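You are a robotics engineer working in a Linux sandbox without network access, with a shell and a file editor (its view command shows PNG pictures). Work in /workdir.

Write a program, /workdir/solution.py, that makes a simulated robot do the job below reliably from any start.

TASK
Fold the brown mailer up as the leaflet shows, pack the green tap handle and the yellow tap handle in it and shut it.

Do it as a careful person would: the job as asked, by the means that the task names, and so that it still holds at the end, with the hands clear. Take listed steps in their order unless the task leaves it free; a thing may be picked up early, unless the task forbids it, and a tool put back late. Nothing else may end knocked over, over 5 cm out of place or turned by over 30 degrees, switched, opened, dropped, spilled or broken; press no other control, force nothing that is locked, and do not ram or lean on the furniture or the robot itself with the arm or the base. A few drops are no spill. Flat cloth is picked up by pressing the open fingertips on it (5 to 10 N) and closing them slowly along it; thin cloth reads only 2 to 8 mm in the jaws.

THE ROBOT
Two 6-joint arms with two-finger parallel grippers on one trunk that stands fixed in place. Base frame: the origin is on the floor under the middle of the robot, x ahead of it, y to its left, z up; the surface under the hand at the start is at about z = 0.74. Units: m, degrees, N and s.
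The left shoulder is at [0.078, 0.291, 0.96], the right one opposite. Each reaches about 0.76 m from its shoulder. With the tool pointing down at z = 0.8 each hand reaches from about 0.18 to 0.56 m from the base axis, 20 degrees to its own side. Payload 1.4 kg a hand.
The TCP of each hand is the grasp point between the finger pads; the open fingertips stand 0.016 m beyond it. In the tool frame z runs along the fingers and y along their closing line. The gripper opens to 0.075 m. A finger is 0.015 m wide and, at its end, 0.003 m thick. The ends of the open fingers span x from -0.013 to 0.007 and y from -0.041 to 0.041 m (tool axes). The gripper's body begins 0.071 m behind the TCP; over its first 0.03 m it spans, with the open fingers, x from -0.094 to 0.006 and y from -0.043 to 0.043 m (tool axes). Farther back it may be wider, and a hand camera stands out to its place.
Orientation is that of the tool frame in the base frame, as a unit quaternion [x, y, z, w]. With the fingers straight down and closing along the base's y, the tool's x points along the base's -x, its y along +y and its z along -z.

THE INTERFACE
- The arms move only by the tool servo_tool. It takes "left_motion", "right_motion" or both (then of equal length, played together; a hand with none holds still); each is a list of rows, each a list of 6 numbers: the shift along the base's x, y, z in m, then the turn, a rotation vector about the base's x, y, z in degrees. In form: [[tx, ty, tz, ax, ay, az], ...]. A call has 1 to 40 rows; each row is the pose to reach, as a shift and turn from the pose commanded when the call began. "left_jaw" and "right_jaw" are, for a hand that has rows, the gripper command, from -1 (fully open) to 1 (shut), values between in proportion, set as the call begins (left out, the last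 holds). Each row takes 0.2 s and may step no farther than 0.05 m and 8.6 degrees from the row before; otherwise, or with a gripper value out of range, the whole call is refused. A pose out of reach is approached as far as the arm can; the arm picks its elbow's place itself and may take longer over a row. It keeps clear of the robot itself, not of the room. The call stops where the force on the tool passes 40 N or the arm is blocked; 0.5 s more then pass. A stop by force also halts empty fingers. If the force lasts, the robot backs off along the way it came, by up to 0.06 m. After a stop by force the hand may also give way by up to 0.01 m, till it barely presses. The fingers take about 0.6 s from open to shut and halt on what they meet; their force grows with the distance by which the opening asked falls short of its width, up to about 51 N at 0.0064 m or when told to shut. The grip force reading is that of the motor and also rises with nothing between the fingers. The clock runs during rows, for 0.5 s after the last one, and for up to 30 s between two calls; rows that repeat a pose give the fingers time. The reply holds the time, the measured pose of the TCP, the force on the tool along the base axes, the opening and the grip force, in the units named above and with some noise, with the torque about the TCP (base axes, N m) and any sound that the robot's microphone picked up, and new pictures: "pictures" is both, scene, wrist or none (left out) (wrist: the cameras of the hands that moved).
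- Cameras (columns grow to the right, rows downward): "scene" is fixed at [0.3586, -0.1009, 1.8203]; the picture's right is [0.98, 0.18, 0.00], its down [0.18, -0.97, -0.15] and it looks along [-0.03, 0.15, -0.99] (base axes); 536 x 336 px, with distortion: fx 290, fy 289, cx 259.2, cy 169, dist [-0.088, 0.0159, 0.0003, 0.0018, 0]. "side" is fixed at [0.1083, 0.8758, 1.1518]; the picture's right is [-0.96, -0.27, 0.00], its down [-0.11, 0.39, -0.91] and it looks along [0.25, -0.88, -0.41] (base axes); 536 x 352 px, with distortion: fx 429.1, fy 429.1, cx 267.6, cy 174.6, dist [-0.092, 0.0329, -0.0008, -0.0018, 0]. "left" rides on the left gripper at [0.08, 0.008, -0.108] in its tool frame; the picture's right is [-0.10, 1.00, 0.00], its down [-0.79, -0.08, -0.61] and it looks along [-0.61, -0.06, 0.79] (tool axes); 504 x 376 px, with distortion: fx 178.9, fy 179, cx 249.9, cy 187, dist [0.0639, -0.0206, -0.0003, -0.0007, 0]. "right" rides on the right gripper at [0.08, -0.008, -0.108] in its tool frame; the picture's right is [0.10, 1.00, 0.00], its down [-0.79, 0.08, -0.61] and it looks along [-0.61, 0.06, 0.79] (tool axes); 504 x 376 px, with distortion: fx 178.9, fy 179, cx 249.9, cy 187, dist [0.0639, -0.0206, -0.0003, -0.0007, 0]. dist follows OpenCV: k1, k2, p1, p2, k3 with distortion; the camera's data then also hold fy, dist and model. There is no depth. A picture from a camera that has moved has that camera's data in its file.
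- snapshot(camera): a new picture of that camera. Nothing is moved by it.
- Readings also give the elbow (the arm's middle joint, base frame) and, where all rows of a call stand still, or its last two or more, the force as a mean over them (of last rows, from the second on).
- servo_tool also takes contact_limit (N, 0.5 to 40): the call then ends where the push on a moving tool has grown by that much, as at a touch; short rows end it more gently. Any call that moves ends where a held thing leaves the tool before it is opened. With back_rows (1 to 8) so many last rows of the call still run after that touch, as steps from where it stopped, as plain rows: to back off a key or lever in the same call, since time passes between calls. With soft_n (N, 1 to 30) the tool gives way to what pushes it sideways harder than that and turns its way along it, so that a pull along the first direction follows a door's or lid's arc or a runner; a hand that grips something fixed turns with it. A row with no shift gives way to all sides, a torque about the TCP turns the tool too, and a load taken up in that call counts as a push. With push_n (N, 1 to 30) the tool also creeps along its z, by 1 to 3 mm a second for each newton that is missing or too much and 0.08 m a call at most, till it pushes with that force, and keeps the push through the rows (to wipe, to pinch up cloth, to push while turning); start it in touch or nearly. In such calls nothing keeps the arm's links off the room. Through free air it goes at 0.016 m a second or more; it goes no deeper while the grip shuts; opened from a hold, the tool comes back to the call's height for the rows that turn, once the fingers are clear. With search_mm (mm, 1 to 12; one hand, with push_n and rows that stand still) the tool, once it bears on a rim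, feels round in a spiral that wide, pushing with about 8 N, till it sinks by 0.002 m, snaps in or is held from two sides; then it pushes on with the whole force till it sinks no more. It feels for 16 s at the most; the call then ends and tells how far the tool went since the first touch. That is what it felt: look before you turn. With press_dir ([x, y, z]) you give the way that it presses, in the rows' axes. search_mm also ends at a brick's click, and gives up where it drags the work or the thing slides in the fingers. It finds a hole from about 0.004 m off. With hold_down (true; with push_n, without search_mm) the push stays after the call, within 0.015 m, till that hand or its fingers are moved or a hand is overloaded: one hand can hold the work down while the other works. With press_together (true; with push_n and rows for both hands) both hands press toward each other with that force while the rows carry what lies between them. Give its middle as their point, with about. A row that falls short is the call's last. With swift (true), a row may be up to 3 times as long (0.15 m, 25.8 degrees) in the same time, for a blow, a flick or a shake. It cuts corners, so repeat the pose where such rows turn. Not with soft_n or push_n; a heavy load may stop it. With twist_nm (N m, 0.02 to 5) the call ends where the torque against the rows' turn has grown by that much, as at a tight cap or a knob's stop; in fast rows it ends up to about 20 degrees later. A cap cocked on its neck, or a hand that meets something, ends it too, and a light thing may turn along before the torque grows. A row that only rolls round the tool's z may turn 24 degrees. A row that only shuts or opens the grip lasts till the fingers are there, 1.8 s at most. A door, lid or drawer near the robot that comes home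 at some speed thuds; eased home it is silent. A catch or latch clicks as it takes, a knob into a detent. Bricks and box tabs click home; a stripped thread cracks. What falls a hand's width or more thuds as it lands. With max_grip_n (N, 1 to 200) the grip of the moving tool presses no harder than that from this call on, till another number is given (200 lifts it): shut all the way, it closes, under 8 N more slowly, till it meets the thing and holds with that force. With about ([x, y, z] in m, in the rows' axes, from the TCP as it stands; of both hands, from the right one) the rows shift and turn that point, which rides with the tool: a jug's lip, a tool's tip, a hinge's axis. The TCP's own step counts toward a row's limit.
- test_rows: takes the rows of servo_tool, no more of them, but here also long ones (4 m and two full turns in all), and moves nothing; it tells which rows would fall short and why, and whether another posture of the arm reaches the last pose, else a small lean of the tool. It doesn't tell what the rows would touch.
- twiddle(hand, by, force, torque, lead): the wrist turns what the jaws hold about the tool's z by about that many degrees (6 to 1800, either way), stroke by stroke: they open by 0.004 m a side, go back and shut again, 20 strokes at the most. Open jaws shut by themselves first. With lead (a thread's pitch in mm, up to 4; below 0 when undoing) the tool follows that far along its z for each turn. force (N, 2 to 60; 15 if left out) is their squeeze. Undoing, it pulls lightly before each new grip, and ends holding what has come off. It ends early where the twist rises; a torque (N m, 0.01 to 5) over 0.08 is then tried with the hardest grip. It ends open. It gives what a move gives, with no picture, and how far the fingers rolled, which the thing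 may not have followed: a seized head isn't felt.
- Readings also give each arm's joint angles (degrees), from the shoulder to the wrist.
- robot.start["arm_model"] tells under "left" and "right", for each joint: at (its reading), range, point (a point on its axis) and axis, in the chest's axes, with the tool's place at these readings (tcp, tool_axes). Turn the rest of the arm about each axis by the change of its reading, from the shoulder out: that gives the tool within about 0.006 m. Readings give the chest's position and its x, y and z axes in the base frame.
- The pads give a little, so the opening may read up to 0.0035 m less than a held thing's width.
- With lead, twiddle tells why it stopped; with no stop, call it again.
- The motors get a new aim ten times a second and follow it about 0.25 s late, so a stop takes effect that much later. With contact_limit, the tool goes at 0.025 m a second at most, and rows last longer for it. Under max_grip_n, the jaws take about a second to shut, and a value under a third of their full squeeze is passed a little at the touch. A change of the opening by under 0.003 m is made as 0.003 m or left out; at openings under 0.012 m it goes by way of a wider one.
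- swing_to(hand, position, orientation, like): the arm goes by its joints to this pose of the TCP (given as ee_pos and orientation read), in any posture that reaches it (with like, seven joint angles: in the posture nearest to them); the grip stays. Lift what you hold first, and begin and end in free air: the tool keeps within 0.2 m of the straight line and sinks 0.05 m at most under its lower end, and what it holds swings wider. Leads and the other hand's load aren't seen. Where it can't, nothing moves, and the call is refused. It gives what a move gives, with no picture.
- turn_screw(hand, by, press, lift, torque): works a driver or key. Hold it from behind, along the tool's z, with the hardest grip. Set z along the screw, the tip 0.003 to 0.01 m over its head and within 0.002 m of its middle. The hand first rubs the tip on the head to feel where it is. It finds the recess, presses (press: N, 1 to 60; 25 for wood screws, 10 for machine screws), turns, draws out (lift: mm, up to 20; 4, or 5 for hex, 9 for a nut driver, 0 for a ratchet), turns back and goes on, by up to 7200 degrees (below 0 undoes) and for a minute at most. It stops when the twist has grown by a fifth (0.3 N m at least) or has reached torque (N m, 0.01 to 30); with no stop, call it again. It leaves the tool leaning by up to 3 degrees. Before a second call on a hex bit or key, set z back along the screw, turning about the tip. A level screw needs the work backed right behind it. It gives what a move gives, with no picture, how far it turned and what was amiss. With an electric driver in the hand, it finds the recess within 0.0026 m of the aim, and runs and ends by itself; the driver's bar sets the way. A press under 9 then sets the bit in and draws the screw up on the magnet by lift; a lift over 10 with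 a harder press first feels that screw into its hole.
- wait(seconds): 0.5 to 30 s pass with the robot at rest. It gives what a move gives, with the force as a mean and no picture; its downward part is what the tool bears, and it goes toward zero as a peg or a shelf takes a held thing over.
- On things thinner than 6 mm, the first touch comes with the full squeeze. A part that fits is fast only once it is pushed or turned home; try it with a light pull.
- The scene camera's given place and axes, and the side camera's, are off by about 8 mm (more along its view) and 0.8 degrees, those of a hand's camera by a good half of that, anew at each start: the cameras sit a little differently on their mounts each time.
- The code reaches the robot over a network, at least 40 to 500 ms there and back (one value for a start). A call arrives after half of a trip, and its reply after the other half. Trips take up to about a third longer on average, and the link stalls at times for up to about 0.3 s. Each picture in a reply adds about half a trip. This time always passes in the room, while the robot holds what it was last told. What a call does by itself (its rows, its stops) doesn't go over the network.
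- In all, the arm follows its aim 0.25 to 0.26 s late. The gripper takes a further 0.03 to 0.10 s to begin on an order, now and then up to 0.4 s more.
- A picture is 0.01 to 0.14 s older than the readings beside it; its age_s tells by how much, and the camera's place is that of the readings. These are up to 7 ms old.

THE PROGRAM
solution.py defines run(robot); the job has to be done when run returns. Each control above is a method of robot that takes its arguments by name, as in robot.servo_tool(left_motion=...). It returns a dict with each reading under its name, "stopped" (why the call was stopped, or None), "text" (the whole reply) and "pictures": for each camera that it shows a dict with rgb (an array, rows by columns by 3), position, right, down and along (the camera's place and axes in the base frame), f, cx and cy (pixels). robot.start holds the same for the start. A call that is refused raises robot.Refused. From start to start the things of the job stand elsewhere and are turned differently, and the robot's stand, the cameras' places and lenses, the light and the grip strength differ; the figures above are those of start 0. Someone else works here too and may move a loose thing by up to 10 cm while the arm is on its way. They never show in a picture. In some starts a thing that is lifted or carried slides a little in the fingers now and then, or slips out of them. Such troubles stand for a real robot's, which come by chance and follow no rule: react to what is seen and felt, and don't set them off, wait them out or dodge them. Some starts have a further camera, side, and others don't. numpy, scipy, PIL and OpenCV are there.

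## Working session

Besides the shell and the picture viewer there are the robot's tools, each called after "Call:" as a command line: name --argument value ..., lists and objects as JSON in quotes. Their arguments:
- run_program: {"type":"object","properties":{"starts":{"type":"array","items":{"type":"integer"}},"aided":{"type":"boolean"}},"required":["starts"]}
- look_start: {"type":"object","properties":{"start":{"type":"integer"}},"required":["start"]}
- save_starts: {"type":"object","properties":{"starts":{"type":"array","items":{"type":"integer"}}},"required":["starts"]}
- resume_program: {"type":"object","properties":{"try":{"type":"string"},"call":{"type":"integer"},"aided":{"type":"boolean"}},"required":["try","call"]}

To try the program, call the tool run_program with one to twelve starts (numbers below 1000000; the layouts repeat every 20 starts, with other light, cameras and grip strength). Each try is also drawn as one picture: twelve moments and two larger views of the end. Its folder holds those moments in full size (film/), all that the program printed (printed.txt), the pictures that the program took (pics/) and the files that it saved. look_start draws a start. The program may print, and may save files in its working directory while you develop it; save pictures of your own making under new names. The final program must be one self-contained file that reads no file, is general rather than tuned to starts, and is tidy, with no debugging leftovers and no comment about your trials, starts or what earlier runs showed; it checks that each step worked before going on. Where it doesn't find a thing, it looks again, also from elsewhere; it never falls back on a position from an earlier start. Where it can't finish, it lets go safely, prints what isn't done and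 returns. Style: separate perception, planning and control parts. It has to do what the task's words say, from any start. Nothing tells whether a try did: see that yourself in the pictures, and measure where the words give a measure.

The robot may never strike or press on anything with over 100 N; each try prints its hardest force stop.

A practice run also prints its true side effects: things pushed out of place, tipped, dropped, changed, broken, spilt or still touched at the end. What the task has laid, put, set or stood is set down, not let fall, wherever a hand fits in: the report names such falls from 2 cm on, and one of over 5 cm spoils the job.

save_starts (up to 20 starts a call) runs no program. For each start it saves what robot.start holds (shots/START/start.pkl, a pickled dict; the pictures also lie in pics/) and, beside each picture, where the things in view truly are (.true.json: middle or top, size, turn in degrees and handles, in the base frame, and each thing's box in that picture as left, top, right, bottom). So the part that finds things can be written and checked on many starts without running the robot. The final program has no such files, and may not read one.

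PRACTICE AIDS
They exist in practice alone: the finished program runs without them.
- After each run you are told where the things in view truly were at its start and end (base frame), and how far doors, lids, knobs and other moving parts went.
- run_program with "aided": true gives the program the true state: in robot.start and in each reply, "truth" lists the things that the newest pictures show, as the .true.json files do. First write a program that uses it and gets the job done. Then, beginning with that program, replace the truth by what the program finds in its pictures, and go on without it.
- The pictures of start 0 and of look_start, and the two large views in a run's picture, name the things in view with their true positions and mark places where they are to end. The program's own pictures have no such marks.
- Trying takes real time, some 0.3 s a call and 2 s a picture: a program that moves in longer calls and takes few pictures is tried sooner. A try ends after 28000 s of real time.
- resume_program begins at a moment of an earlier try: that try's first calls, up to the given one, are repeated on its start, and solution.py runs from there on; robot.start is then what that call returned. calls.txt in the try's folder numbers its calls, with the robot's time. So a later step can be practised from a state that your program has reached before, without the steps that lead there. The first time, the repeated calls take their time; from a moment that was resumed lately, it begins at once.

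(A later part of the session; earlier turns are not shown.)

```bash
cd /workdir; cat src/47_moves.py
```

```text
# Moves at the mailer are planned in its frame for the left hand, and mirrored for the right one.
MIRROR = {"left": np.eye(4), "right": np.diag([1.0, -1.0, 1.0, 1.0])}
BOX = {"back": 90.0, "front": 90.0, **{f"{hand} {name}": angle for hand in HANDS for name, angle in (
    ("outer", 90.0), ("top", 83.0), ("inner", 97.0), ("front ear", 90.0), ("back ear", 90.0))}}


def leaning(out, back=0.0, spin=0.0):
    """Axes of a tool that points down, is spun (90 puts its camera outboard) and leans outward and to the lid."""
    return rotation([-out, back, 0]) @ rotation([0, 0, -spin]) @ DOWN


def touching(lean, point, direction=-UP, force=0.0, clear=0.0):
    """The step at which shut fingers push on a surface at this point, or stand clear of it."""
    matrix, direction = leaning(*lean), unit(direction)
    lead = np.abs(direction @ matrix[:, :2]) @ [5.5, 2.3] + clear
    return Step(placed(matrix, point - direction * lead), direction * force)


def pushing(panel, folds, spot, lean, force=0.0, clear=0.0):
    """The step at which shut fingers push on a panel's outer face, at a spot of the flat blank."""
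    t = panel_poses(folds)[panel]
    return touching(lean, carry(t, [*spot, 0]), t[:3, 2], force, clear)


def aside(hand):
    """A pose in the base frame in which a hand is out of the way."""
    return placed(leaning(0, 0, 20 * SIDE[hand]), (280, 520 * SIDE[hand], TABLE_Z + 220))


def searching(hand):
    """Poses in the base frame from which a hand's camera sees its side of the table."""
    return [placed(leaning(0, -25), (x, y * SIDE[hand], TABLE_Z + 230)) for x, y in ((400, 420), (400, 180), (290, 300))]


def lookout(hand, place):
    """A pose in the base frame from which a hand's camera sees all of the mailer."""
    return placed(leaning(25 * SIDE[hand]),
                  (np.clip(place[0, 3] + 30, 340, 450), np.clip(place[1, 3], -60, 60) + 170 * SIDE[hand], TABLE_Z + 175))


# Looks at the flat blank: the lean, then the place of the fingertips.
CALIBRATION_LOOKS = [placed(leaning(*look[:3]), look[3:]) for look in (
    (25, 0, 0, 30, 170, 175), (0, -25, -20, 60, 130, 110), (5, -10, 0, 30, 190, 75), (45, -10, 0, 50, 170, 75),
    (35, 20, 30, 70, 90, 90), (0, -5, 50, 40, 30, 100), (30, -30, 85, 0, 60, 85), (10, 0, 100, 60, 90, 120),
    (40, 0, 90, 20, 40, 100), (35, 0, -50, 40, 100, 120))]

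# Ways to hold the mailer down: the lean, the spot, the force and the opening.
HOLDS = {"lid": ((40, 0, 90), (160, 15), 20, JAW_SPAN), "front wall": ((28, 0, 90), (-84, 10), 16, 0),
         "floor's front": ((30, -20, 90), (-32, -10), 18, 0), "floor's back": ((25, -5, 90), (24, 20), 18, 0),
         "floor's side": ((35, 0, 90), (0, 55), 18, 0)}


SLIDING_TOLERANCES = np.array([7.0, 16.0, 2.5])
# Strips of card far apart, which fingertips can push by either edge: the middle, and the way from there to an edge.
SIDE_STRIPS = np.array([[(0, 205, 0), (49.7, 0, 0)], [(0, -205, 0), (49.7, 0, 0)]])
END_STRIPS = np.array([[(235, 0, 0), (0, 91.2, 0)], [(-77, 0, 0), (0, 148.7, 0)]])


def pushing_spots(motion, flat, across):
    """Two spots at the card's edge, each after the one beside it at which the fingertip comes down.
    In the notches beside the wings, the fingertips cage the flat blank."""
    if flat and not across:
        return np.array([[(120, 135 * s, 0), (114, 113 * s, 0)] for s in (1, -1)])
    middles, halves = (END_STRIPS if across else SIDE_STRIPS).swapaxes(0, 1)
    speeds = ((carry(motion, middles) - middles) * unit(halves)).sum(axis=1)
    edges = halves * np.where(speeds + 0.4 * speeds[::-1] > 0, -1, 1)[:, None]
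    return np.stack([middles + edges + 11 * unit(edges), middles + edges], axis=1)


def sliding(place, goal, flat):
    """Steps in the base frame for both hands, which push the card toward a goal by its edges; where it ends.
    The first step and the last one are beside the card."""
    start, change = place_of(place), place_of(goal) - place_of(place)
    change[2] = np.clip(wrap(change[2]), -40, 40)
    across = abs(cos(start[2] + change[2] / 2)) < 0.7
    places = [planar(*(start + share * change))
              for share in np.linspace(0, 1, int((np.linalg.norm(change[:2]) + 2.5 * abs(change[2])) / 7) + 3)]
    spots = pushing_spots(inverse(places[0]) @ places[1], flat, across)
    paths = {}
    for (hand, side), (beside, spot) in zip(SIDE.items(), sorted(spots, key=lambda s: -carry(place, s[1])[1])):
        points = np.array([carry(place, beside), *(carry(t, spot) for t in places), carry(places[-1], beside)])
        turns = [wrap(2 * (yaw_of(t) + 90 * across)) / 2 for t in (place, *places, places[-1])]
        back = -np.clip((points[:, 0].max() - 400) / 6, 0, 32)
        ways = np.diff(points, axis=0, prepend=points[:1])
        paths[hand] = [Step(touching(((14 if flat and not across else 6) * side, back, 90 * side - turn), point).pose,
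                            1.2 * way / max(np.linalg.norm(way), 1.5) - 2.5 * UP)
                       for point, turn, way in zip(points, np.unwrap(turns, period=180), ways)]
    return paths, places[-1]


FLICK_OPENING = 58.0


class Flap:
    """A flat flap that a fingertip flicks up by its edge, so that the fingers can then scoop it up."""

    def __init__(self, panel, edge, flick_x, flick_lean, scoop_x, scoop_lean, scoop_opening, scoop_height, scoop_depth):
        self.panel, self.edge, self.flick_x, self.flick_lean = panel, edge, flick_x, flick_lean
        self.scoop_x, self.scoop_lean, self.opening = scoop_x, scoop_lean, scoop_opening
        self.height, self.depth = scoop_height, scoop_depth

    def nail(self, beyond, z, push=(0, 0, 0), roll=0.0):
        """The open hand with its outboard fingertip so far beyond the edge."""
        return Step(placed(rotation([roll, 0, 0]) @ leaning(*self.flick_lean), (self.flick_x, self.edge + beyond, z),
                           FLICK_OPENING / 2, 5), push)

    def rim(self, hand, folds):
        """How far out and how high the flap's edge is."""
        return np.abs(carry(panel_poses(folds)[f"{hand} {self.panel}"], (self.scoop_x, self.edge * SIDE[hand], 0))[1:])

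    def scooping(self, y, z):
        """Poses of the leaning hand that take the edge between its fingers."""
        low = max(self.height, z - 0.55 * self.opening * sin(self.scoop_lean[0]))
        return [placed(leaning(*self.scoop_lean), (self.scoop_x, y + beyond, low + above), self.opening / 2)
                for beyond, above in ((26, 27), (20, 9), (16, 0), (-self.depth, 0))]


class Wing(Flap):
    def __init__(self):
        super().__init__("wing", 144.0, 169, (12, -16), 169, (50, 0), 30, 3, 8)
        self.grasp = placed(leaning(50), (self.scoop_x, WING_Y + 28 * cos(40), CARD / 2 + 28 * sin(40)))

    def flick(self, z):
        length = self.edge - WING_Y
        arc = [self.nail((length - 3) * cos(a) - length, z + length * sin(a), (0, 0.12 * a - 12, 0))
               for a in range(4, 41, 4)]
        return [self.nail(-4, z, (0, -3, -4)), self.nail(-3, z, (0, -12, -6))], arc


class SideFlap(Flap):
    """The outer wall, its top and the inner wall of one side."""

    def __init__(self):
        super().__init__("inner", RIM_Y, -26, (10, -18), -8, (50, -12), 36, 5, 14)
        self.grasp = self.held(4, 38)

    def flick(self, z):
        """The hand rolls along with the flap, or the edge would slip off the fingertip."""
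        keys = [(3, 11, 4, 0), (20, 11, 18, 12), (40, 10, 34, 21), (60, 8, 48, 25), (72, 7, 54, 25)]
        arc = [self.nail(62 * cos(a) - 65, z + 62 * sin(a), (0, -force * cos(way), -force * sin(way)), roll)
               for a, force, way, roll in between(keys, 4)]
        return [self.nail(-4, z, (0, -3, -4)), self.nail(-3, z, (0, -11, -6))], arc

    def held(self, outer, top):
        """The fingers pinch the inner wall."""
        t = panel_poses({"left outer": outer, "left top": top})["left inner"]
        return placed(leaning(min(90 - outer - top, 50), -12), carry(t, (self.scoop_x, INNER_Y + 34, CARD / 2)))

    def raising(self):
        return ([self.held(*key) for key in between([(8, 37), (50, 30), (92, 8)], 6)]
                + [self.held(*key) for key in between([(86, 10), (50, 25)], 6)])

    def behind(self, outer, force=0.0, clear=0.0, height=52):
        """Shut fingers push on the outer wall."""
        return pushing("left outer", {"left outer": outer}, (self.scoop_x, OUTER_Y + height), (56, -12, 0), force, clear)

    def rolling(self):
        """Openings and steps with which the inboard finger rolls the inner wall over, while the other one keeps
        the outer wall up. It first presses close to the top, which would else stay unfolded."""
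        for rolled, reach, lean, opening, force, way in (
                (30, 11, 56, 20, 2, 35), (42, 11, 52, 24, 12, 58), (68, 11, 46, 29, 15, 70), (100, 11, 38, 34, 16, 86),
                (96, 13, 38, 36, 3, 90), (88, 28, 30, 48, 2, 88), (90, 42, 18, 54, 2.5, 90), (103, 42, 10, 51, 3, 103),
                (116, 42, 5, 48, 3, 116), (128, 42, 2, 43, 3, 128), (140, 42, 0, 38, 3, 140)):
            top = min(0.77 * rolled if rolled < 45 else 0.9 * rolled, 90)
            t = panel_poses({"left outer": 90, "left top": top, "left inner": rolled - top})["left inner"]
            yield opening, Step(placed(leaning(lean, 0.15 * lean - 20), carry(t, (self.scoop_x, INNER_Y + reach, -1.2)),
                                       -opening / 2 - 1.15), (0, -force * cos(way), -force * sin(way)))
        for opening, z in ((28, 24), (19, 22)):
            yield opening, Step(self.astride(opening, z))

    def astride(self, opening, z):
        return placed(leaning(0, -20), (self.scoop_x, 105 - opening / 2, z))


WING, SIDE_FLAP = Wing(), SideFlap()


def swinging(grasp, crease, angles, force=0.0):
    """Steps with which a hand that holds the wing swings all beyond the front or the back crease up."""
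    return [Step(turn_about(np.array([crease, 0, CARD / 2]), (0, -a, 0)) @ grasp,
                 np.array([-sin(a), 0, cos(a)]) * force * min(a / 15, 1)) for a in angles]


def wall_steps(wall, keys, spacing=5):
    """Steps that push on a wall. A key: angle, way up the wall, y, lean (three numbers), force, clearance."""
    x, way = (BACK_X, 1) if wall == "back" else (FRONT_X, -1)
    return [pushing(wall, {wall: k[0]}, (x + way * k[1], k[2]), k[3:6], *k[6:]) for k in between(keys, spacing)]


def back_wall_moves(angle):
    """Under the raised lid, up with it, down along its back to the wall, over with that, and back."""
    under = (angle, 178, 72, 66, -18, 16, 0, 10)
    return (wall_steps("back", [(angle, 178, 175, 62, -18, 16, 0, 10), under]),
            wall_steps("back", [under, (40, 178, 72, 66, -12, 12, 0.3, 8), (70, 178, 72, 62, 0, 12, 1.4, 4),
                                (110, 178, 74, 42, 22, 32, 1.4, 0)]),
            wall_steps("back", [(110, r, 89 - r / 12, 40, 26, 33, 250 / r, 0) for r in (150, 120, 95, 75, 57)]),
            wall_steps("back", [(110, 57, 84, 40, 26, 33, 4.5, 0), (120, 57, 84, 37, 26, 35, 7, 0),
                                (156, 56, 84, 30, 30, 35, 10, 0)], 4),
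            wall_steps("back", [(146, 54, 84, 34, 30, 35, 5, 0), (125, 52, 84, 56, 24, 30, 2, 0),
                                (100, 52, 84, 72, 12, 20, 0, 0)], 4))


def front_wall_moves(angle):
    """To behind the front wall, up and over with it, and back."""
    keys = [(angle, 52, 62, 22, -34, 80, 0, 12), (60, 50, 62, 18, -38, 82, 3.5, 3), (90, 50, 62, 22, -34, 82, 5, 0),
            (156, 50, 76, 35, -20, 88, 5.5, 0)]
    return (wall_steps("front", [(angle, 70, 62, 22, -34, 80, 0, 14)])[0],
            wall_steps("front", keys[:1] + [key for key in keys[1:] if key[0] > angle + 10]),
            wall_steps("front", [(156, 50, 76, 35, -20, 88, 2, 0), (110, 50, 72, 28, -28, 85, 1, 0),
                                 (68, 50, 66, 22, -34, 82, 0, 0)]))


# Keys for folding an ear in: its angle, the lean (three numbers), the force.
EAR_KEYS = {"back": [(-10, 54, 14, 24, 0.3), (30, 56, 8, 22, 1.3), (60, 54, -10, 22, 1.4), (90, 49, -20, 35, 1.4),
                     (125, 42, -24, 68, 1.5), (170, 26, -28, 95, 1.7)],
            "front": [(0, 28, -32, 92, 0.3), (30, 42, -28, 112, 1.3), (60, 49, -20, 120, 1.4), (90, 48, 0, 105, 1.4),
                      (125, 45, 6, 80, 1.5), (170, 28, 12, 82, 1.7)]}


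def ear_moves(wall, angle):
    """To behind the ear of a wall that stands at this angle, round with it, and back.
    The fingertips push low down, so that the wall does not rise and jam the ear on the side's flap."""
    def on_ear(ear, *lean, force=0.0, clear=0.0):
        spot = (BACK_X + 14 if wall == "back" else FRONT_X - 14, EAR_Y + 36)
        return pushing(f"left {wall} ear", {wall: angle + 4 * cos(ear), f"left {wall} ear": ear}, spot, lean, force, clear)

    keys = EAR_KEYS[wall]
    return (on_ear(*keys[0][:4], clear=16), [on_ear(*key[:4], force=key[4]) for key in between(keys, 8)],
            [on_ear(*key[:4]) for key in between(keys[:2:-1] + [(65, *keys[3][1:])], 8)])


def on_ears(front, back, force=0.0, clear=0.0):
    """The opening and the step with which the heels of the fingers lie on the top edges of the two ears on the
    hand's own side, when the walls stand at these angles."""
    a, b = (np.array([way * (BACK_X + 51 * cos(angle) - 36 * sin(angle)), EAR_Y, 51 * sin(angle) + 36 * cos(angle)])
            for way, angle in ((-1, front), (1, back)))
    x, _, z = b - a
    tool = placed(rotation([0, -np.degrees(np.arctan2(z, x)), 0]) @ leaning(44, 0, -90),
                  (a + b) / 2 + (2, 0, CARD / 2 + clear), along=-17)
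    return np.hypot(x, z) - 2, Step(drawn_back(tool, -14), -force * UP)


# Ways to hold the box by a wall: the pose, and the most that the wall reads in the jaws.
WALL_GRIPS = {"near wall": (placed(leaning(16, 0, 90), (FRONT_X, 36, 46)), 4.5),
              "side wall": (SIDE_FLAP.astride(10, 28), 11.0)}


def lid_panels(lid, tuck=0.0):
    return panel_poses({**BOX, "lid": lid, "tuck": tuck})


def on_tuck(lid, tuck, lag=0.0, x=246, clear=-CARD / 2, opening=0.0):
    """The hand at the tuck flap's side edge: it pinches it or, when open, has the rear finger behind it."""
    t = lid_panels(lid, tuck)["tuck"]
    matrix = rotation([0, -lag, 0]) @ t[:3, :3] @ axes((-cos(62), -sin(62), 0), (-sin(62), cos(62), 0))
    return placed(matrix, carry(t, (x, 62, -clear)), opening / 2 * np.sign(matrix[0, 1]))


def tuck_moves(lid):
    """To behind the tuck flap, up with the lid, and round with the flap and back."""
    hooks = [(lid, 8 - lid, 14)] + [key for key in ((-30, 36, 0), (-10, 12, 0), (0, 4, 0)) if key[0] > lid]
    return ([on_tuck(angle, 0, lag, 240, clear, 50) for angle, lag, clear in hooks], on_tuck(-5, 0, 4),
            [on_tuck(*key) for key in ((-12, 20), (-20, 45), (-28, 70), (-34, 95), (-38, 112), (-25, 88), (-10, 70),
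                                       (12, 50), (0, 50), (-10, 52))])


WING_OPENING = 54.0
WING_AXES = axes((-cos(54), -sin(54), 0), (sin(54), -cos(54), 0))


def behind_wing(lid, wing, force=0.0, clear=0.0):
    """The front finger of the open hand pushes on a wing of the upright lid."""
    t, normal = lid_panels(lid)["lid"], np.array([0, -sin(wing), cos(wing)])
    point = np.array([154, WING_Y + 35 * cos(wing), CARD / 2 + 35 * sin(wing)])
    return Step(t @ placed(WING_AXES, point - normal * (4 + clear) - UP * (WING_OPENING / 2 + 1.2)),
                t[:3, :3] @ normal * force)


def wing_pushes(lid):
    """Stretches of steps that take a wing round. The lid gives way to the push, first forward and then back."""
    return [[behind_wing(np.interp(angle, [0, 25, 60, 90, 145], [lid, 8, 6, 0, -7]), angle, min(1 + angle / 40, 3.5))
             for angle in (end - 20, end - 10, end)] for end in (30, 60, 90, 120, 145)]


def round_wing(depth):
    """The fingers stand on both sides of the lid and the folded wing."""
    return lid_panels(0)["lid"] @ placed(WING_AXES, (154, WING_Y - 32, depth))


def backstop(force=0.0, clear=0.0):
    return pushing("back", BOX, (BACK_X + 42, 20), (46, 20, 25), force, clear)


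CREASE_STIFFNESS = 3.2
TUCK_REST = 52.0
# Keys for leading the tuck flap in: the lid's angle, the flap's, and the fingertips' ways from the crease between them.
CLASP_KEYS = [(46, 76, 46, 24), (46, 92, 42, 27), (46, 104, 38, 29), (46, 112, 35, 31), (47, 119, 33, 31)]
# Keys for pressing the lid down: its angle, the hand's lean, the force and the opening.
PRESS_KEYS = [(66, -30, 3.5, 44), (69, -22, 4, 49), (73, -15, 4.5, 55), (80, -12, 5, 60), (91, -8, 9, 60)]


def lid_spot(panel, way, lid, tuck=0.0):
    return carry(lid_panels(lid, tuck)[panel], (TUCK_X + way, -16, 0))


def over_lid(lean):
    return rotation([0, lean, 0]) @ leaning(18, 0, 90)


def on_flap(lid, tuck, force=0.0, clear=0.0):
    """The front fingertip of the open hand pushes on the tuck flap, which brings the lid down."""
    matrix = over_lid(-14)
    inward = lid_panels(lid, tuck)["tuck"][:3, 2]
    return Step(placed(matrix, lid_spot("tuck", 41, lid, tuck) - clear * inward, -31 * np.sign(matrix[0, 1])),
                force * inward)


def on_lid(lid, lean, force, opening):
    """The rear fingertip of the open hand presses the lid down."""
    matrix = over_lid(lean)
    return Step(placed(matrix, lid_spot("lid", -30, lid), opening / 2 * np.sign(matrix[0, 1])), -force * UP)


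def clasping(lid, tuck, on_flap, on_top):
    """The opening and the step with which the rear fingertip holds the lid and the front one bends the tuck flap."""
    panels, length = lid_panels(lid, tuck), TUCK_X - LID_X
    front, rear = lid_spot("tuck", on_flap, lid, tuck), lid_spot("lid", -on_top, lid)
    bending = CREASE_STIFFNESS * (tuck - TUCK_REST) / on_flap
    holding = (CREASE_STIFFNESS * (0.42 * lid + 7) - bending * (on_flap + length * cos(tuck))) / (length - on_top)
    x, _, z = rear - front
    return np.hypot(x, z), Step(placed(over_lid(-np.degrees(np.arctan2(z, x))), (front + rear) / 2),
                                bending * panels["tuck"][:3, 2] + max(holding, 0) * panels["lid"][:3, 2])


HOVER = 78 * UP
CARRY_HEIGHT = 14.0


def handle_grasps():
    """Poses of the tool in a handle's frame, the upright ones first. The fingers' heels stay off the handle."""
    return [placed(rotation([roll, 0, 0]) @ rotation([0, 0, flip]) @ rotation([0, pitch, 0]) @ DOWN, (12, 0, 5))
            for pitch in (0, -12, 12, -24, -36, -48) for roll in (0, 8, -8)[:1 if pitch > -20 else 3]
            for flip in (0, 180)]


def berths(hand):
    """Ways to end with a handle beside the room that the folding needs."""
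    return [[planar(400, 415 * SIDE[hand], yaw, TABLE_Z + z) for z in (CARRY_HEIGHT, 0)] for yaw in (0, 180)]


def packings(hand, box):
    """Ways to end with a handle in the box: from beside it, up, over the side wall and down along a long wall."""
    x, tilt = (22, 9) if hand == "left" else (-16, -7)
    ways = []
    for yaw in (90, -90):
        inside = pose(rotation([0, -tilt, 0]), (x, 0, CARD + 2)) @ planar(0, 0, yaw, 0)
        ways.append([box @ place for place in (planar(-10, 225 * SIDE[hand], yaw, CARRY_HEIGHT),
                                               planar(-10, 225 * SIDE[hand], yaw, 82),
                                               shifted(inside, inside[:3, :3] @ HOVER), inside)])
    return ways


def carrying(place, goal):
    """Ways for a handle from its place to a goal: lifted a little and turned one way round or the other."""
    start, change = place_of(place), place_of(goal[0]) - place_of(place)
    for turn in (wrap(change[2]), wrap(change[2]) - 360 * np.sign(wrap(change[2]))):
        yield [planar(*(start + share * np.r_[change[:2], turn]), TABLE_Z + CARRY_HEIGHT)
               for share in np.linspace(0, 1, 12, endpoint=False)] + goal


def turning(way):
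    return np.abs(wrap(np.diff([yaw_of(stop) for stop in way]))).sum()
```

```bash
cd /workdir; cat src/58_job.py
```

```text
class Job(Bench):
    """The steps of the job."""

    def find_things(self):
        self.rig.move({hand: [aside(hand)] for hand in HANDS}, jaws=dict.fromkeys(HANDS, JAW_SPAN), free=True)
        self.leaflet = None
        self.place = self.search("the mailer", HANDS, lambda view: find_blank(view, (400, 0, 0), (260, 300, 180)), 0.2)

        def leaflet(view):
            view.hide([carry(self.place, points) for points in PANEL_POINTS.values()], 2)
            return find_leaflet(view)

        self.leaflet = self.search("the leaflet", HANDS, leaflet, 0.4)
        for colour in HANDLES:
            place, fit = find_handle(self.look("scene"), colour)
            if fit > 0.25:
                self.handles[colour] = place

    def calibrate(self):
        """Measures the errors of the arms and the cameras by looking at the flat blank."""
        self.find_things()
        before = self.place
        middle = planar(np.clip(self.place[0, 3], 320, 400), np.clip(self.place[1, 3], -60, 60), 0)
        views = {hand: [] for hand in HANDS}
        for hand in HANDS:
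            for look in CALIBRATION_LOOKS:
                try:
                    self.travel(hand, middle @ MIRROR[hand] @ look @ MIRROR[hand])
                except Unreachable:
                    continue
                views[hand].append(self.rig.look(hand))
            self.step_aside(hand)
        scene = self.rig.look("scene")
        after = find_blank(scene, place_of(before), (120, 120, 30))[0]
        if np.linalg.norm((place_of(after) - place_of(before)) * [1, 1, 4]) > 20:
            raise Trouble("the mailer has been moved")
        offsets, mounts, self.place = calibrate_arms(self.rig.arms, views, self.place)
        for hand, arm in self.rig.arms.items():
            arm.chain, arm.mount = arm.nominal.corrected(offsets[hand]), mounts[hand]
        self.rig.scene = calibrate_fixed(scene, self.place)
        self.rig.calibrated = True
        correction = self.place @ inverse(after)
        self.leaflet = correction @ self.leaflet
        self.handles = {colour: correction @ place for colour, place in self.handles.items()}

    # ---- the handles ----

    def plan_carry(self, colour, goals):
        """A grasp, and the places by which the handle goes from where it lies to the end of one of the goals."""
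        hand, place = HANDLES[colour], self.handles[colour]
        router = self.router(hand, JAW_SPAN, carry(self.leaflet, LEAFLET_POINTS))
        for grasp in handle_grasps():
            for way in sorted((way for goal in goals for way in carrying(place, goal)), key=turning):
                tools = [shifted(place @ grasp, HOVER), place @ grasp] + [stop @ grasp for stop in way]
                if router.allows(self.rig.arms[hand].q, tools + [shifted(tools[-1], HOVER)]):
                    return grasp, way
        raise Trouble(f"the {colour} handle is out of reach")

    def pick(self, colour, goals):
        """Takes hold of a handle, after a last look at it from just above."""
        hand = HANDLES[colour]
        arm = self.rig.arms[hand]
        for _ in range(5):
            self.locate(colour)
            grasp, way = self.plan_carry(colour, goals)
            tool = self.handles[colour] @ grasp
            if row_count(arm.target, shifted(tool, HOVER), 20, 10) == 1:
                break
            self.travel(hand, shifted(tool, HOVER), JAW_SPAN)
        self.rig.move({hand: [shifted(tool, 28 * UP)]}, jaws={hand: JAW_SPAN}, free=True)
        self.rig.settle(hand)
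        self.rig.move({hand: [tool]}, speed=8)
        self.pinch(hand, f"the {colour} handle", HANDLE_WIDTH - 7, HANDLE_WIDTH + 5)
        return grasp, way

    def regauge(self, colour, grasp):
        """The grasp as the hand's camera shows it: a handle may slide in the fingers."""
        hand = HANDLES[colour]
        held = self.rig.arms[hand].pose @ inverse(grasp)
        view, lying = self.rig.look(hand), planar(*place_of(held))
        view.pose = lying @ inverse(held) @ view.pose
        place, fit = find_handle(view, colour, lying[:3, 3], 90)
        slid = place_of(inverse(lying) @ place)
        return shifted(grasp, (-slid[0], 0, 0)) if fit > 0.33 and abs(slid[2]) < 20 else grasp

    def move_handle(self, colour, goals, release):
        """Carries a handle low over the table, sets it down and lets go by opening the fingers so wide."""
        hand = HANDLES[colour]
        grasp, way = self.pick(colour, goals)
        self.laden.add(hand)
        for stops, speed in ((way[:1], 8), (way[1:12], 20), (way[12:-1], 20), (way[-2:-1], 8)):
            self.rig.move({hand: [stop @ grasp for stop in stops]}, speed=speed)
            if self.rig.arms[hand].opening < HANDLE_WIDTH / 2:
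                raise Trouble(f"the {colour} handle has slipped out of the fingers")
            self.handles[colour] = planar(*place_of(stops[-1]))
            grasp = self.regauge(colour, grasp)
        self.rig.settle(hand)
        self.rig.move({hand: [way[-1] @ grasp]}, speed=8)
        self.rig.grip(hand, release)
        self.laden.remove(hand)
        self.rig.move({hand: [shifted(way[-1] @ grasp, way[-1][:3, :3] @ HOVER)]}, speed=12)
        self.locate(colour)

    def parked(self, colour):
        return colour in self.handles and np.all(
            np.abs(carry(self.handles[colour], HANDLE_POINTS)[:, :2] - berths(HANDLES[colour])[0][-1][:2, 3]) < (110, 45))

    def packed(self, colour):
        return np.all(np.abs(carry(inverse(self.place) @ self.handles[colour], HANDLE_POINTS)[:, :2]) < (64, 100))

    def park_handles(self):
        """Lays the handles beside the room that the folding needs."""
        for colour, hand in HANDLES.items():
            if not self.parked(colour):
                self.move_handle(colour, berths(hand), JAW_SPAN)
                self.step_aside(hand)
            if not self.parked(colour):
                raise Trouble(f"the {colour} handle is not where it was to be laid")

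    def pack_handles(self):
        for colour, hand in HANDLES.items():
            self.survey(hand)
            self.locate(colour)
            if not self.packed(colour):
                self.step_aside(*HANDS)
                self.move_handle(colour, packings(hand, self.place), HANDLE_WIDTH + 7)
                self.survey(hand)
            if not self.packed(colour):
                raise Trouble(f"the {colour} handle is not in the box")

    # ---- moving the mailer ----

    def room_to_leaflet(self):
        """The least x of the leaflet's foot straight ahead of the robot."""
        foot = carry(self.leaflet, LEAFLET_POINTS[LEAFLET_POINTS[:, 2] == 0])
        return foot[np.argsort(np.abs(foot[:, 1]))[:20], 0].min()

    def slide(self, x, yaw, leeway):
        """Slides the mailer to straight ahead of the robot, with its lid pointing away, to within so many tolerances."""
        flat = self.folds["back"] < 10
        for _ in range(12):
            now = place_of(self.place)
            ahead = x if abs(now[2]) < 45 else max(x, self.room_to_leaflet() - BLANK_END - 35)
            goal = planar(ahead, 0 if flat else now[1], yaw)
            error = np.abs((place_of(goal) - now) / SLIDING_TOLERANCES).max()
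            if error < leeway:
                return
            leeway += 0.25 * (error < 2)
            paths, end = sliding(self.place, goal, flat)
            for hand, path in paths.items():
                self.travel(hand, shifted(path[0].pose, 70 * UP), 0)
            self.rig.move({hand: [shifted(path[0].pose, 8 * UP)] for hand, path in paths.items()}, free=True)
            self.rig.settle(*HANDS)
            self.rig.move({hand: [path[0].pose, *path[:2]] for hand, path in paths.items()}, speed=4)
            self.rig.follow({hand: path[2:-1] + [Step(path[-2].pose, path[0].push)] * 4 for hand, path in paths.items()},
                            speed=15, most=3, rows=3, gain=(0.8, 0.8, 0))
            self.rig.move({hand: [path[-1], path[-1].pose, shifted(path[-1].pose, 70 * UP)]
                           for hand, path in paths.items()}, speed=12)
            self.place = end
            self.look_out("left")
            self.survey("right")
        raise Trouble("the mailer does not follow the fingertips")

    def square_blank(self, leeway=1.0):
        self.slide(np.clip(self.room_to_leaflet() - BLANK_END - 14, 312, 338), -2.5, leeway)

    def push_out(self, leeway=1.0):
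        """With its lid raised, the mailer has room farther from the robot."""
        self.slide(min(self.room_to_leaflet() - 168, 426), 0, leeway)

    # ---- folding ----

    def flick(self, hand, flap):
        """Bends a flat flap up by pushing on its edge with a fingertip, so that it stays a little raised."""
        def nail():
            return carry(self.local(hand, measured=True), (5, FLICK_OPENING / 2, TIP_Z)) - [0, flap.edge, 0]

        self.approach(hand, flap.nail(20, 40), FLICK_OPENING)
        self.go(hand, [flap.nail(8, 12)], free=True)
        self.rig.settle(hand)
        self.go(hand, [flap.nail(8, -2), flap.nail(8, -2, (0, 0, -2))], speed=3)
        bite, arc = flap.flick(nail()[2])
        self.go(hand, bite, speed=3)
        self.go(hand, arc, speed=3)
        _, beyond, z = nail()
        self.go(hand, [flap.nail(beyond + 3, z + 2), flap.nail(10, z + 8)], speed=8)

    def scoop(self, hand, flap, what):
        """Gets the lower finger under a raised flap and pinches it."""
        far, near, level, under = flap.scooping(*flap.rim(hand, self.folds))
        self.approach(hand, far, flap.opening)
        self.go(hand, [near], speed=15, free=True)
        self.rig.settle(hand)
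        self.go(hand, [level], speed=4, free=True)
        self.rig.settle(hand)
        self.go(hand, [under, flap.grasp], speed=4)
        self.pinch(hand, what)

    def crease_walls(self):
        """Swings the blank up by a wing, first at the front wall's crease and then at the back wall's."""
        worker, holder = "right", "left"
        self.square_blank(leeway=3.2)
        self.hold(holder, "lid")
        self.survey(worker)
        if self.folds["right wing"] < 10:
            self.flick(worker, WING)
            self.survey(worker, {"right wing": 22})
            self.require("right wing", 8)
        self.scoop(worker, WING, "a wing")
        self.survey(holder, {"right wing": 40})
        if self.folds["front"] < 12:
            self.hold(holder, "front wall")
            grasp = self.local(worker)
            self.go(worker, swinging(grasp, FRONT_X, range(5, 71, 5), 1.5) + swinging(grasp, FRONT_X, range(65, 29, -5)),
                    speed=12)
            self.let_go(holder)
            self.go(worker, swinging(grasp, FRONT_X, range(25, -1, -5)), speed=12)
            self.survey(holder, {"front": 28})
            self.require("front", 12)
        self.hold(holder, "floor's front")
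        self.survey()
        grasp = self.local(worker)
        self.go(worker, swinging(grasp, BACK_X, range(5, 71, 5), 2.2) + swinging(grasp, BACK_X, range(65, 31, -5)),
                speed=8)
        self.rig.grip(worker, 40)
        self.withdraw(worker, back=55)
        self.survey(worker, {"back": 27, "lid": 0, "right wing": 27})
        self.require("back", 12)

    def raise_back_wall(self):
        """Bends the back wall far over, so that it springs back to upright. The holder bends the lid away."""
        worker, holder = "right", "left"
        self.square_blank(leeway=3.2)
        self.hold(holder, "floor's front")
        under, up, down, over, back = back_wall_moves(np.clip(self.folds["back"] + 0.65 * self.folds["lid"] - 2, 18, 30))
        self.approach(worker, under[0], 0)
        self.go(worker, under, speed=15)
        self.go(worker, up, speed=12)
        self.go(worker, down, speed=8)
        self.follow(worker, over)
        (out, _, spin), point, _, _ = HOLDS["floor's front"]
        for lean in (2, -12):
            self.go(holder, [touching((out, lean, spin), np.array([*point, CARD]), force=16)], spin=3)
        self.go(worker, back, speed=6)
        self.withdraw(worker, (15, 10, 0), (22, 80, 10), speed=10)
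        self.look_out(holder)
        self.survey(worker, {"back": 78, "lid": -40})
        self.require("back", 62)

    def raise_front_wall(self):
        worker, holder = "right", "left"
        self.push_out()
        self.hold(holder, "floor's back")
        self.survey(worker)
        behind, over, back = front_wall_moves(self.folds["front"])
        self.approach(worker, shifted(behind.pose, (0, 30, 70)), 0)
        self.go(worker, [behind], free=True)
        self.follow(worker, over)
        self.go(worker, back, speed=8)
        self.withdraw(worker, (0, 10, 50))
        self.look_out(holder)
        self.survey(worker, {"front": 78})
        self.require("front", 62)

    def fold_ears(self, wall):
        for worker in ("right", "left"):
            ear = f"{worker} {wall} ear"
            if self.folds[ear] < 70:
                self.look_out(worker)
                self.hold(OTHER[worker], "floor's side")
                self.survey(worker)
                behind, fold, back = ear_moves(wall, self.folds[wall])
                self.approach(worker, shifted(behind.pose, (0, 35, 10)), 0)
                self.rig.settle(worker)
                self.go(worker, [behind], speed=12, free=True)
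                self.follow(worker, fold, speed=6, most=2, rows=3)
                self.go(worker, back, speed=8)
                self.withdraw(worker, (0, 50, 25))
                self.survey(worker, {ear: 87, wall: self.folds[wall] - 3})
                self.require(ear, 70)

    def fold_back_ears(self):
        self.square_blank(leeway=3.2)
        self.fold_ears("back")

    def fold_front_ears(self):
        self.push_out(leeway=3.2)
        self.fold_ears("front")

    def raise_side(self, hand):
        """Bends a side's outer wall up, so that it stays half raised."""
        top, outer = f"{hand} top", f"{hand} outer"
        if SIDE_FLAP.rim(hand, self.folds)[1] < 12:
            self.flick(hand, SIDE_FLAP)
            self.survey(hand, {top: 25, f"{hand} inner": 2})
            self.require(top, 8)
        self.scoop(hand, SIDE_FLAP, "a side wall")
        self.go(hand, SIDE_FLAP.raising(), speed=10)
        self.rig.grip(hand, 40)
        self.withdraw(hand, (0, 50, 0), back=45)
        self.survey(hand, {outer: 36, top: 27})
        self.require(outer, 25)

    def press_ears(self, hand):
        """Presses on the ears on the hand's side and draws them together, until the front and back walls stand
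        just short of upright: only then does a side wall fit between them and over the ears."""
        walls = np.array([self.folds["front"], self.folds["back"]])
        opening, above = on_ears(*walls, clear=60)
        self.approach(hand, above, opening)
        self.go(hand, [on_ears(*walls, clear=12)[1]], free=True)
        self.rig.settle(hand)
        self.go(hand, [on_ears(*walls, 2)[1], on_ears(*walls, 10)[1]], speed=3)
        self.holds[hand] = "ears"
        aims = np.linspace(walls, (89, 89), 5)[1:]
        for _ in range(5):
            for aim in aims:
                opening, step = on_ears(*aim, 15)
                self.go(hand, [step], opening, speed=3, spin=3)
            self.survey(None, {"front": 87, "back": 87})
            short = 88.3 - np.array([self.folds["front"], self.folds["back"]])
            if np.abs(short).max() < 2:
                break
            aims = [np.clip(aim + np.clip(short, -6, 6), 76, 101)]
        self.require("front", 85, 91.3)
        self.require("back", 85, 91.3)

    def roll_side(self, hand):
        """Pushes the outer wall up, rolls the inner wall over the ears and presses its tab home."""
        arm, clicks = self.rig.arms[hand], self.rig.clicks
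        behind = SIDE_FLAP.behind(35, clear=6)
        self.approach(hand, shifted(behind.pose, (0, 50, 10)), 0)
        self.rig.settle(hand)
        self.go(hand, [behind] + [SIDE_FLAP.behind(angle, 2) for angle in range(44, 93, 8)]
                + [SIDE_FLAP.behind(87, 1, height=59)], speed=8)
        for opening, step in SIDE_FLAP.rolling():
            self.go(hand, [step], opening, speed=6)
        for _ in range(4):
            self.go(hand, [SIDE_FLAP.astride(10, 28)], 0, speed=6, max_grip_n=200)
            self.rig.grip(hand, 0)
            if arm.opening < 10:
                tool = self.local(hand, measured=True)
                self.go(hand, [tool, Step(tool, -14 * UP)])
                self.rig.grip(hand, 0, max_grip_n=6)
                self.go(hand, [Step(tool, -14 * UP)])
                self.go(hand, [self.local(hand, measured=True)])
            if self.rig.clicks > clicks:
                break
            self.rig.grip(hand, arm.opening + 5)
        else:
            raise Trouble(f"the tab of the {hand} wall does not click home")
        self.rig.grip(hand, 0, max_grip_n=200)
        self.go(hand, [Step(self.local(hand), -10 * UP)])
        self.holds[hand] = "side wall"
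        self.locked |= {name for name in BOX if name.startswith((hand, *(("front", "back") if self.locked else ())))}
        self.folds.update({name: BOX[name] for name in self.locked})

    def roll_first_side(self):
        worker, holder = "left", "right"
        if self.folds["left outer"] < 25:
            self.hold(holder, "floor's side")
            self.raise_side(worker)
        self.look_out(worker)
        self.survey(holder)
        self.press_ears(holder)
        self.roll_side(worker)
        self.let_go(holder)

    def roll_second_side(self):
        worker, holder = "right", "left"
        self.hold_wall(holder, "side wall")
        self.survey(worker)
        if self.folds["right outer"] < 25:
            self.raise_side(worker)
        self.roll_side(worker)
        self.let_go(worker)
        self.look_out(holder)

    # ---- shutting ----

    def lead_box(self, hand, place=None):
        """Slides the box by its near wall, by default to where the other arm reaches the lid best."""
        self.hold_wall(hand, "near wall")
        grip = WALL_GRIPS["near wall"][0]
        self.go(hand, [self.local(hand)])
        self.place = planar(376, -4 * SIDE[hand], SIDE[hand]) if place is None else place
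        self.follow(hand, [shifted(grip, UP)] * 3, speed=8, most=3)
        self.go(hand, [Step(grip, -10 * UP)])

    def fold_tuck(self):
        worker, holder = "left", "right"
        self.look_out(worker)
        self.survey(holder)
        self.lead_box(holder)
        self.survey(worker)
        hook, grasp, fold = tuck_moves(self.folds["lid"])
        self.approach(worker, shifted(hook[0], (-5, 55, 15)), 50)
        self.rig.settle(worker)
        self.go(worker, hook, speed=10)
        self.go(worker, [grasp], 0, speed=10)
        self.pinch(worker, "the tuck flap")
        self.go(worker, fold, speed=10)
        self.rig.grip(worker, 40)
        self.withdraw(worker, back=60)
        self.survey(worker, {"lid": -14, "tuck": 52})
        self.require("tuck", 35)

    def fold_wing(self, hand):
        """Pushes a wing round and squeezes it flat on the lid, so that it springs back to a right angle."""
        lid = self.folds["lid"]
        self.approach(hand, drawn_back(behind_wing(lid, 0, clear=14).pose, 38), WING_OPENING)
        self.rig.settle(hand)
        self.go(hand, [behind_wing(lid, 0, clear=14), behind_wing(lid, 0)], speed=10)
        for stretch in wing_pushes(lid):
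            self.follow(hand, stretch, most=3)
        for opening, depth in ((34, 8), (18, 4), (0, 3)):
            self.go(hand, [round_wing(depth)], opening, speed=6)
        self.pinch(hand, "a folded wing", 4.0, 9.0)
        self.go(hand, [behind_wing(0, 140)], WING_OPENING, speed=8)
        self.go(hand, [behind_wing(0, angle, clear=3) for angle in range(130, 69, -10)], speed=10)
        self.withdraw(hand, back=40)
        self.survey(hand, {f"{hand} wing": 97, "lid": -1})
        self.require(f"{hand} wing", 86)

    def fold_wings(self):
        for worker in HANDS:
            holder = OTHER[worker]
            if self.folds[f"{worker} wing"] < 86:
                if holder not in self.holds:
                    self.survey(worker)
                    self.lead_box(holder)
                    self.survey()
                self.fold_wing(worker)

    def back_box(self, hand):
        """Sets the fingertips against the back wall."""
        self.approach(hand, shifted(backstop(clear=16).pose, (0, 60, 10)), 0)
        self.go(hand, [backstop(clear=12)], speed=15)
        self.rig.settle(hand)
        self.go(hand, [backstop(clear=-5)], speed=4)
        self.holds[hand] = "back wall"
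        self.survey()

    def lead_tuck_in(self, worker, holder):
        """Brings the lid half down, bends the tuck flap until it will pass behind the front wall, and leads it in."""
        stop, rest = self.local(holder), (self.folds["lid"], self.folds["tuck"])
        self.approach(worker, on_flap(*rest, clear=28), 60)
        self.go(worker, [on_flap(*rest, clear=10)], speed=12, free=True, max_grip_n=9)
        self.rig.settle(worker)
        self.follow(worker, [on_flap(*key) for key in between([(*rest, 0.3), (43, rest[1] + 17, 1.2)], 6)],
                    speed=6, most=2, rows=3)
        self.survey(None, {"lid": 43, "tuck": 63})
        self.require("lid", 32, 58)
        for key in CLASP_KEYS:
            opening, step = clasping(*key)
            paths = {worker: [self.world(worker, step)],
                     holder: [self.world(holder, Step(stop, (-max(step.push[0] - 1, 0), 0, 0)))]}
            self.rig.move(paths, speed=5, jaws={worker: opening})
            self.rig.follow({hand: path * 2 for hand, path in paths.items()}, most=3, rows=1)
        self.follow(worker, [clasping(angle, *key[1:])[1] for angle in (49, 51, 53, 55, 57, 59, 61, 63, 64, 64)], most=4)
        self.survey(None, {"lid": 64, "tuck": 110})
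        self.require("lid", 60)
        self.rig.move({worker: [Step(self.rig.arms[worker].target, -3 * UP)], holder: [self.world(holder, stop)]})

    def shut_lid(self):
        """One hand backs the box while the other leads the tuck flap in and presses the lid down."""
        worker, holder = "right", "left"
        if self.folds["lid"] < 10:
            self.fold_wings()
            self.lead_box(holder, planar(362, 0, 0))
            self.let_go(holder)
            self.survey(worker)
        if self.folds["lid"] < 60:
            self.back_box(holder)
            self.lead_tuck_in(worker, holder)
        else:
            self.approach(worker, shifted(on_lid(self.folds["lid"], -12, 0, 60).pose, 30 * UP), 60)
        for key in PRESS_KEYS:
            if key[0] > min(self.folds["lid"] - 4, 90):
                self.go(worker, [on_lid(*key)], key[3], speed=4)
        self.withdraw(worker, (0, 0, 80), speed=8)
        self.rig.grip(worker, JAW_SPAN, max_grip_n=200)
        self.let_go(holder)
        self.survey(worker, {"lid": 90, "tuck": 88})
        self.require("lid", 84)
        self.require("tuck", 75)
        self.step_aside(*HANDS)


STEPS = [("find the things and calibrate the arms", Job.calibrate),
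         ("lay the handles aside", Job.park_handles), ("square the blank up", Job.square_blank),
         ("crease the front and back walls", Job.crease_walls), ("raise the back wall", Job.raise_back_wall),
         ("fold its ears in", Job.fold_back_ears), ("raise the front wall", Job.raise_front_wall),
         ("fold its ears in", Job.fold_front_ears),
         ("roll the left wall in", Job.roll_first_side), ("roll the right wall in", Job.roll_second_side),
         ("pack the handles", Job.pack_handles), ("fold the tuck flap", Job.fold_tuck),
         ("fold the wings", Job.fold_wings), ("shut the lid", Job.shut_lid)]

TRIES = 6


def persist(job, what, step):
    """Does a step. After a mishap the hands let go, and it is taken up again from what the pictures show."""
    for attempt in range(1, TRIES + 1):
        try:
            if attempt > 1 and job.rig.calibrated:
                job.take_stock()
            step(job)
            return True
        except (Trouble, job.rig.robot.Refused) as trouble:
            print(f"Try {attempt} to {what}: {trouble}.")
            with suppress(Trouble, job.rig.robot.Refused):
                job.release()
    return False


def run(robot):
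    job = Job(Rig(robot))
    for number, (what, step) in enumerate(STEPS):
        if not persist(job, what, step):
            print("Not done: " + "; ".join(what for what, _ in STEPS[number:]) + ".")
            return
    print("The mailer is folded, packed and shut.")
```

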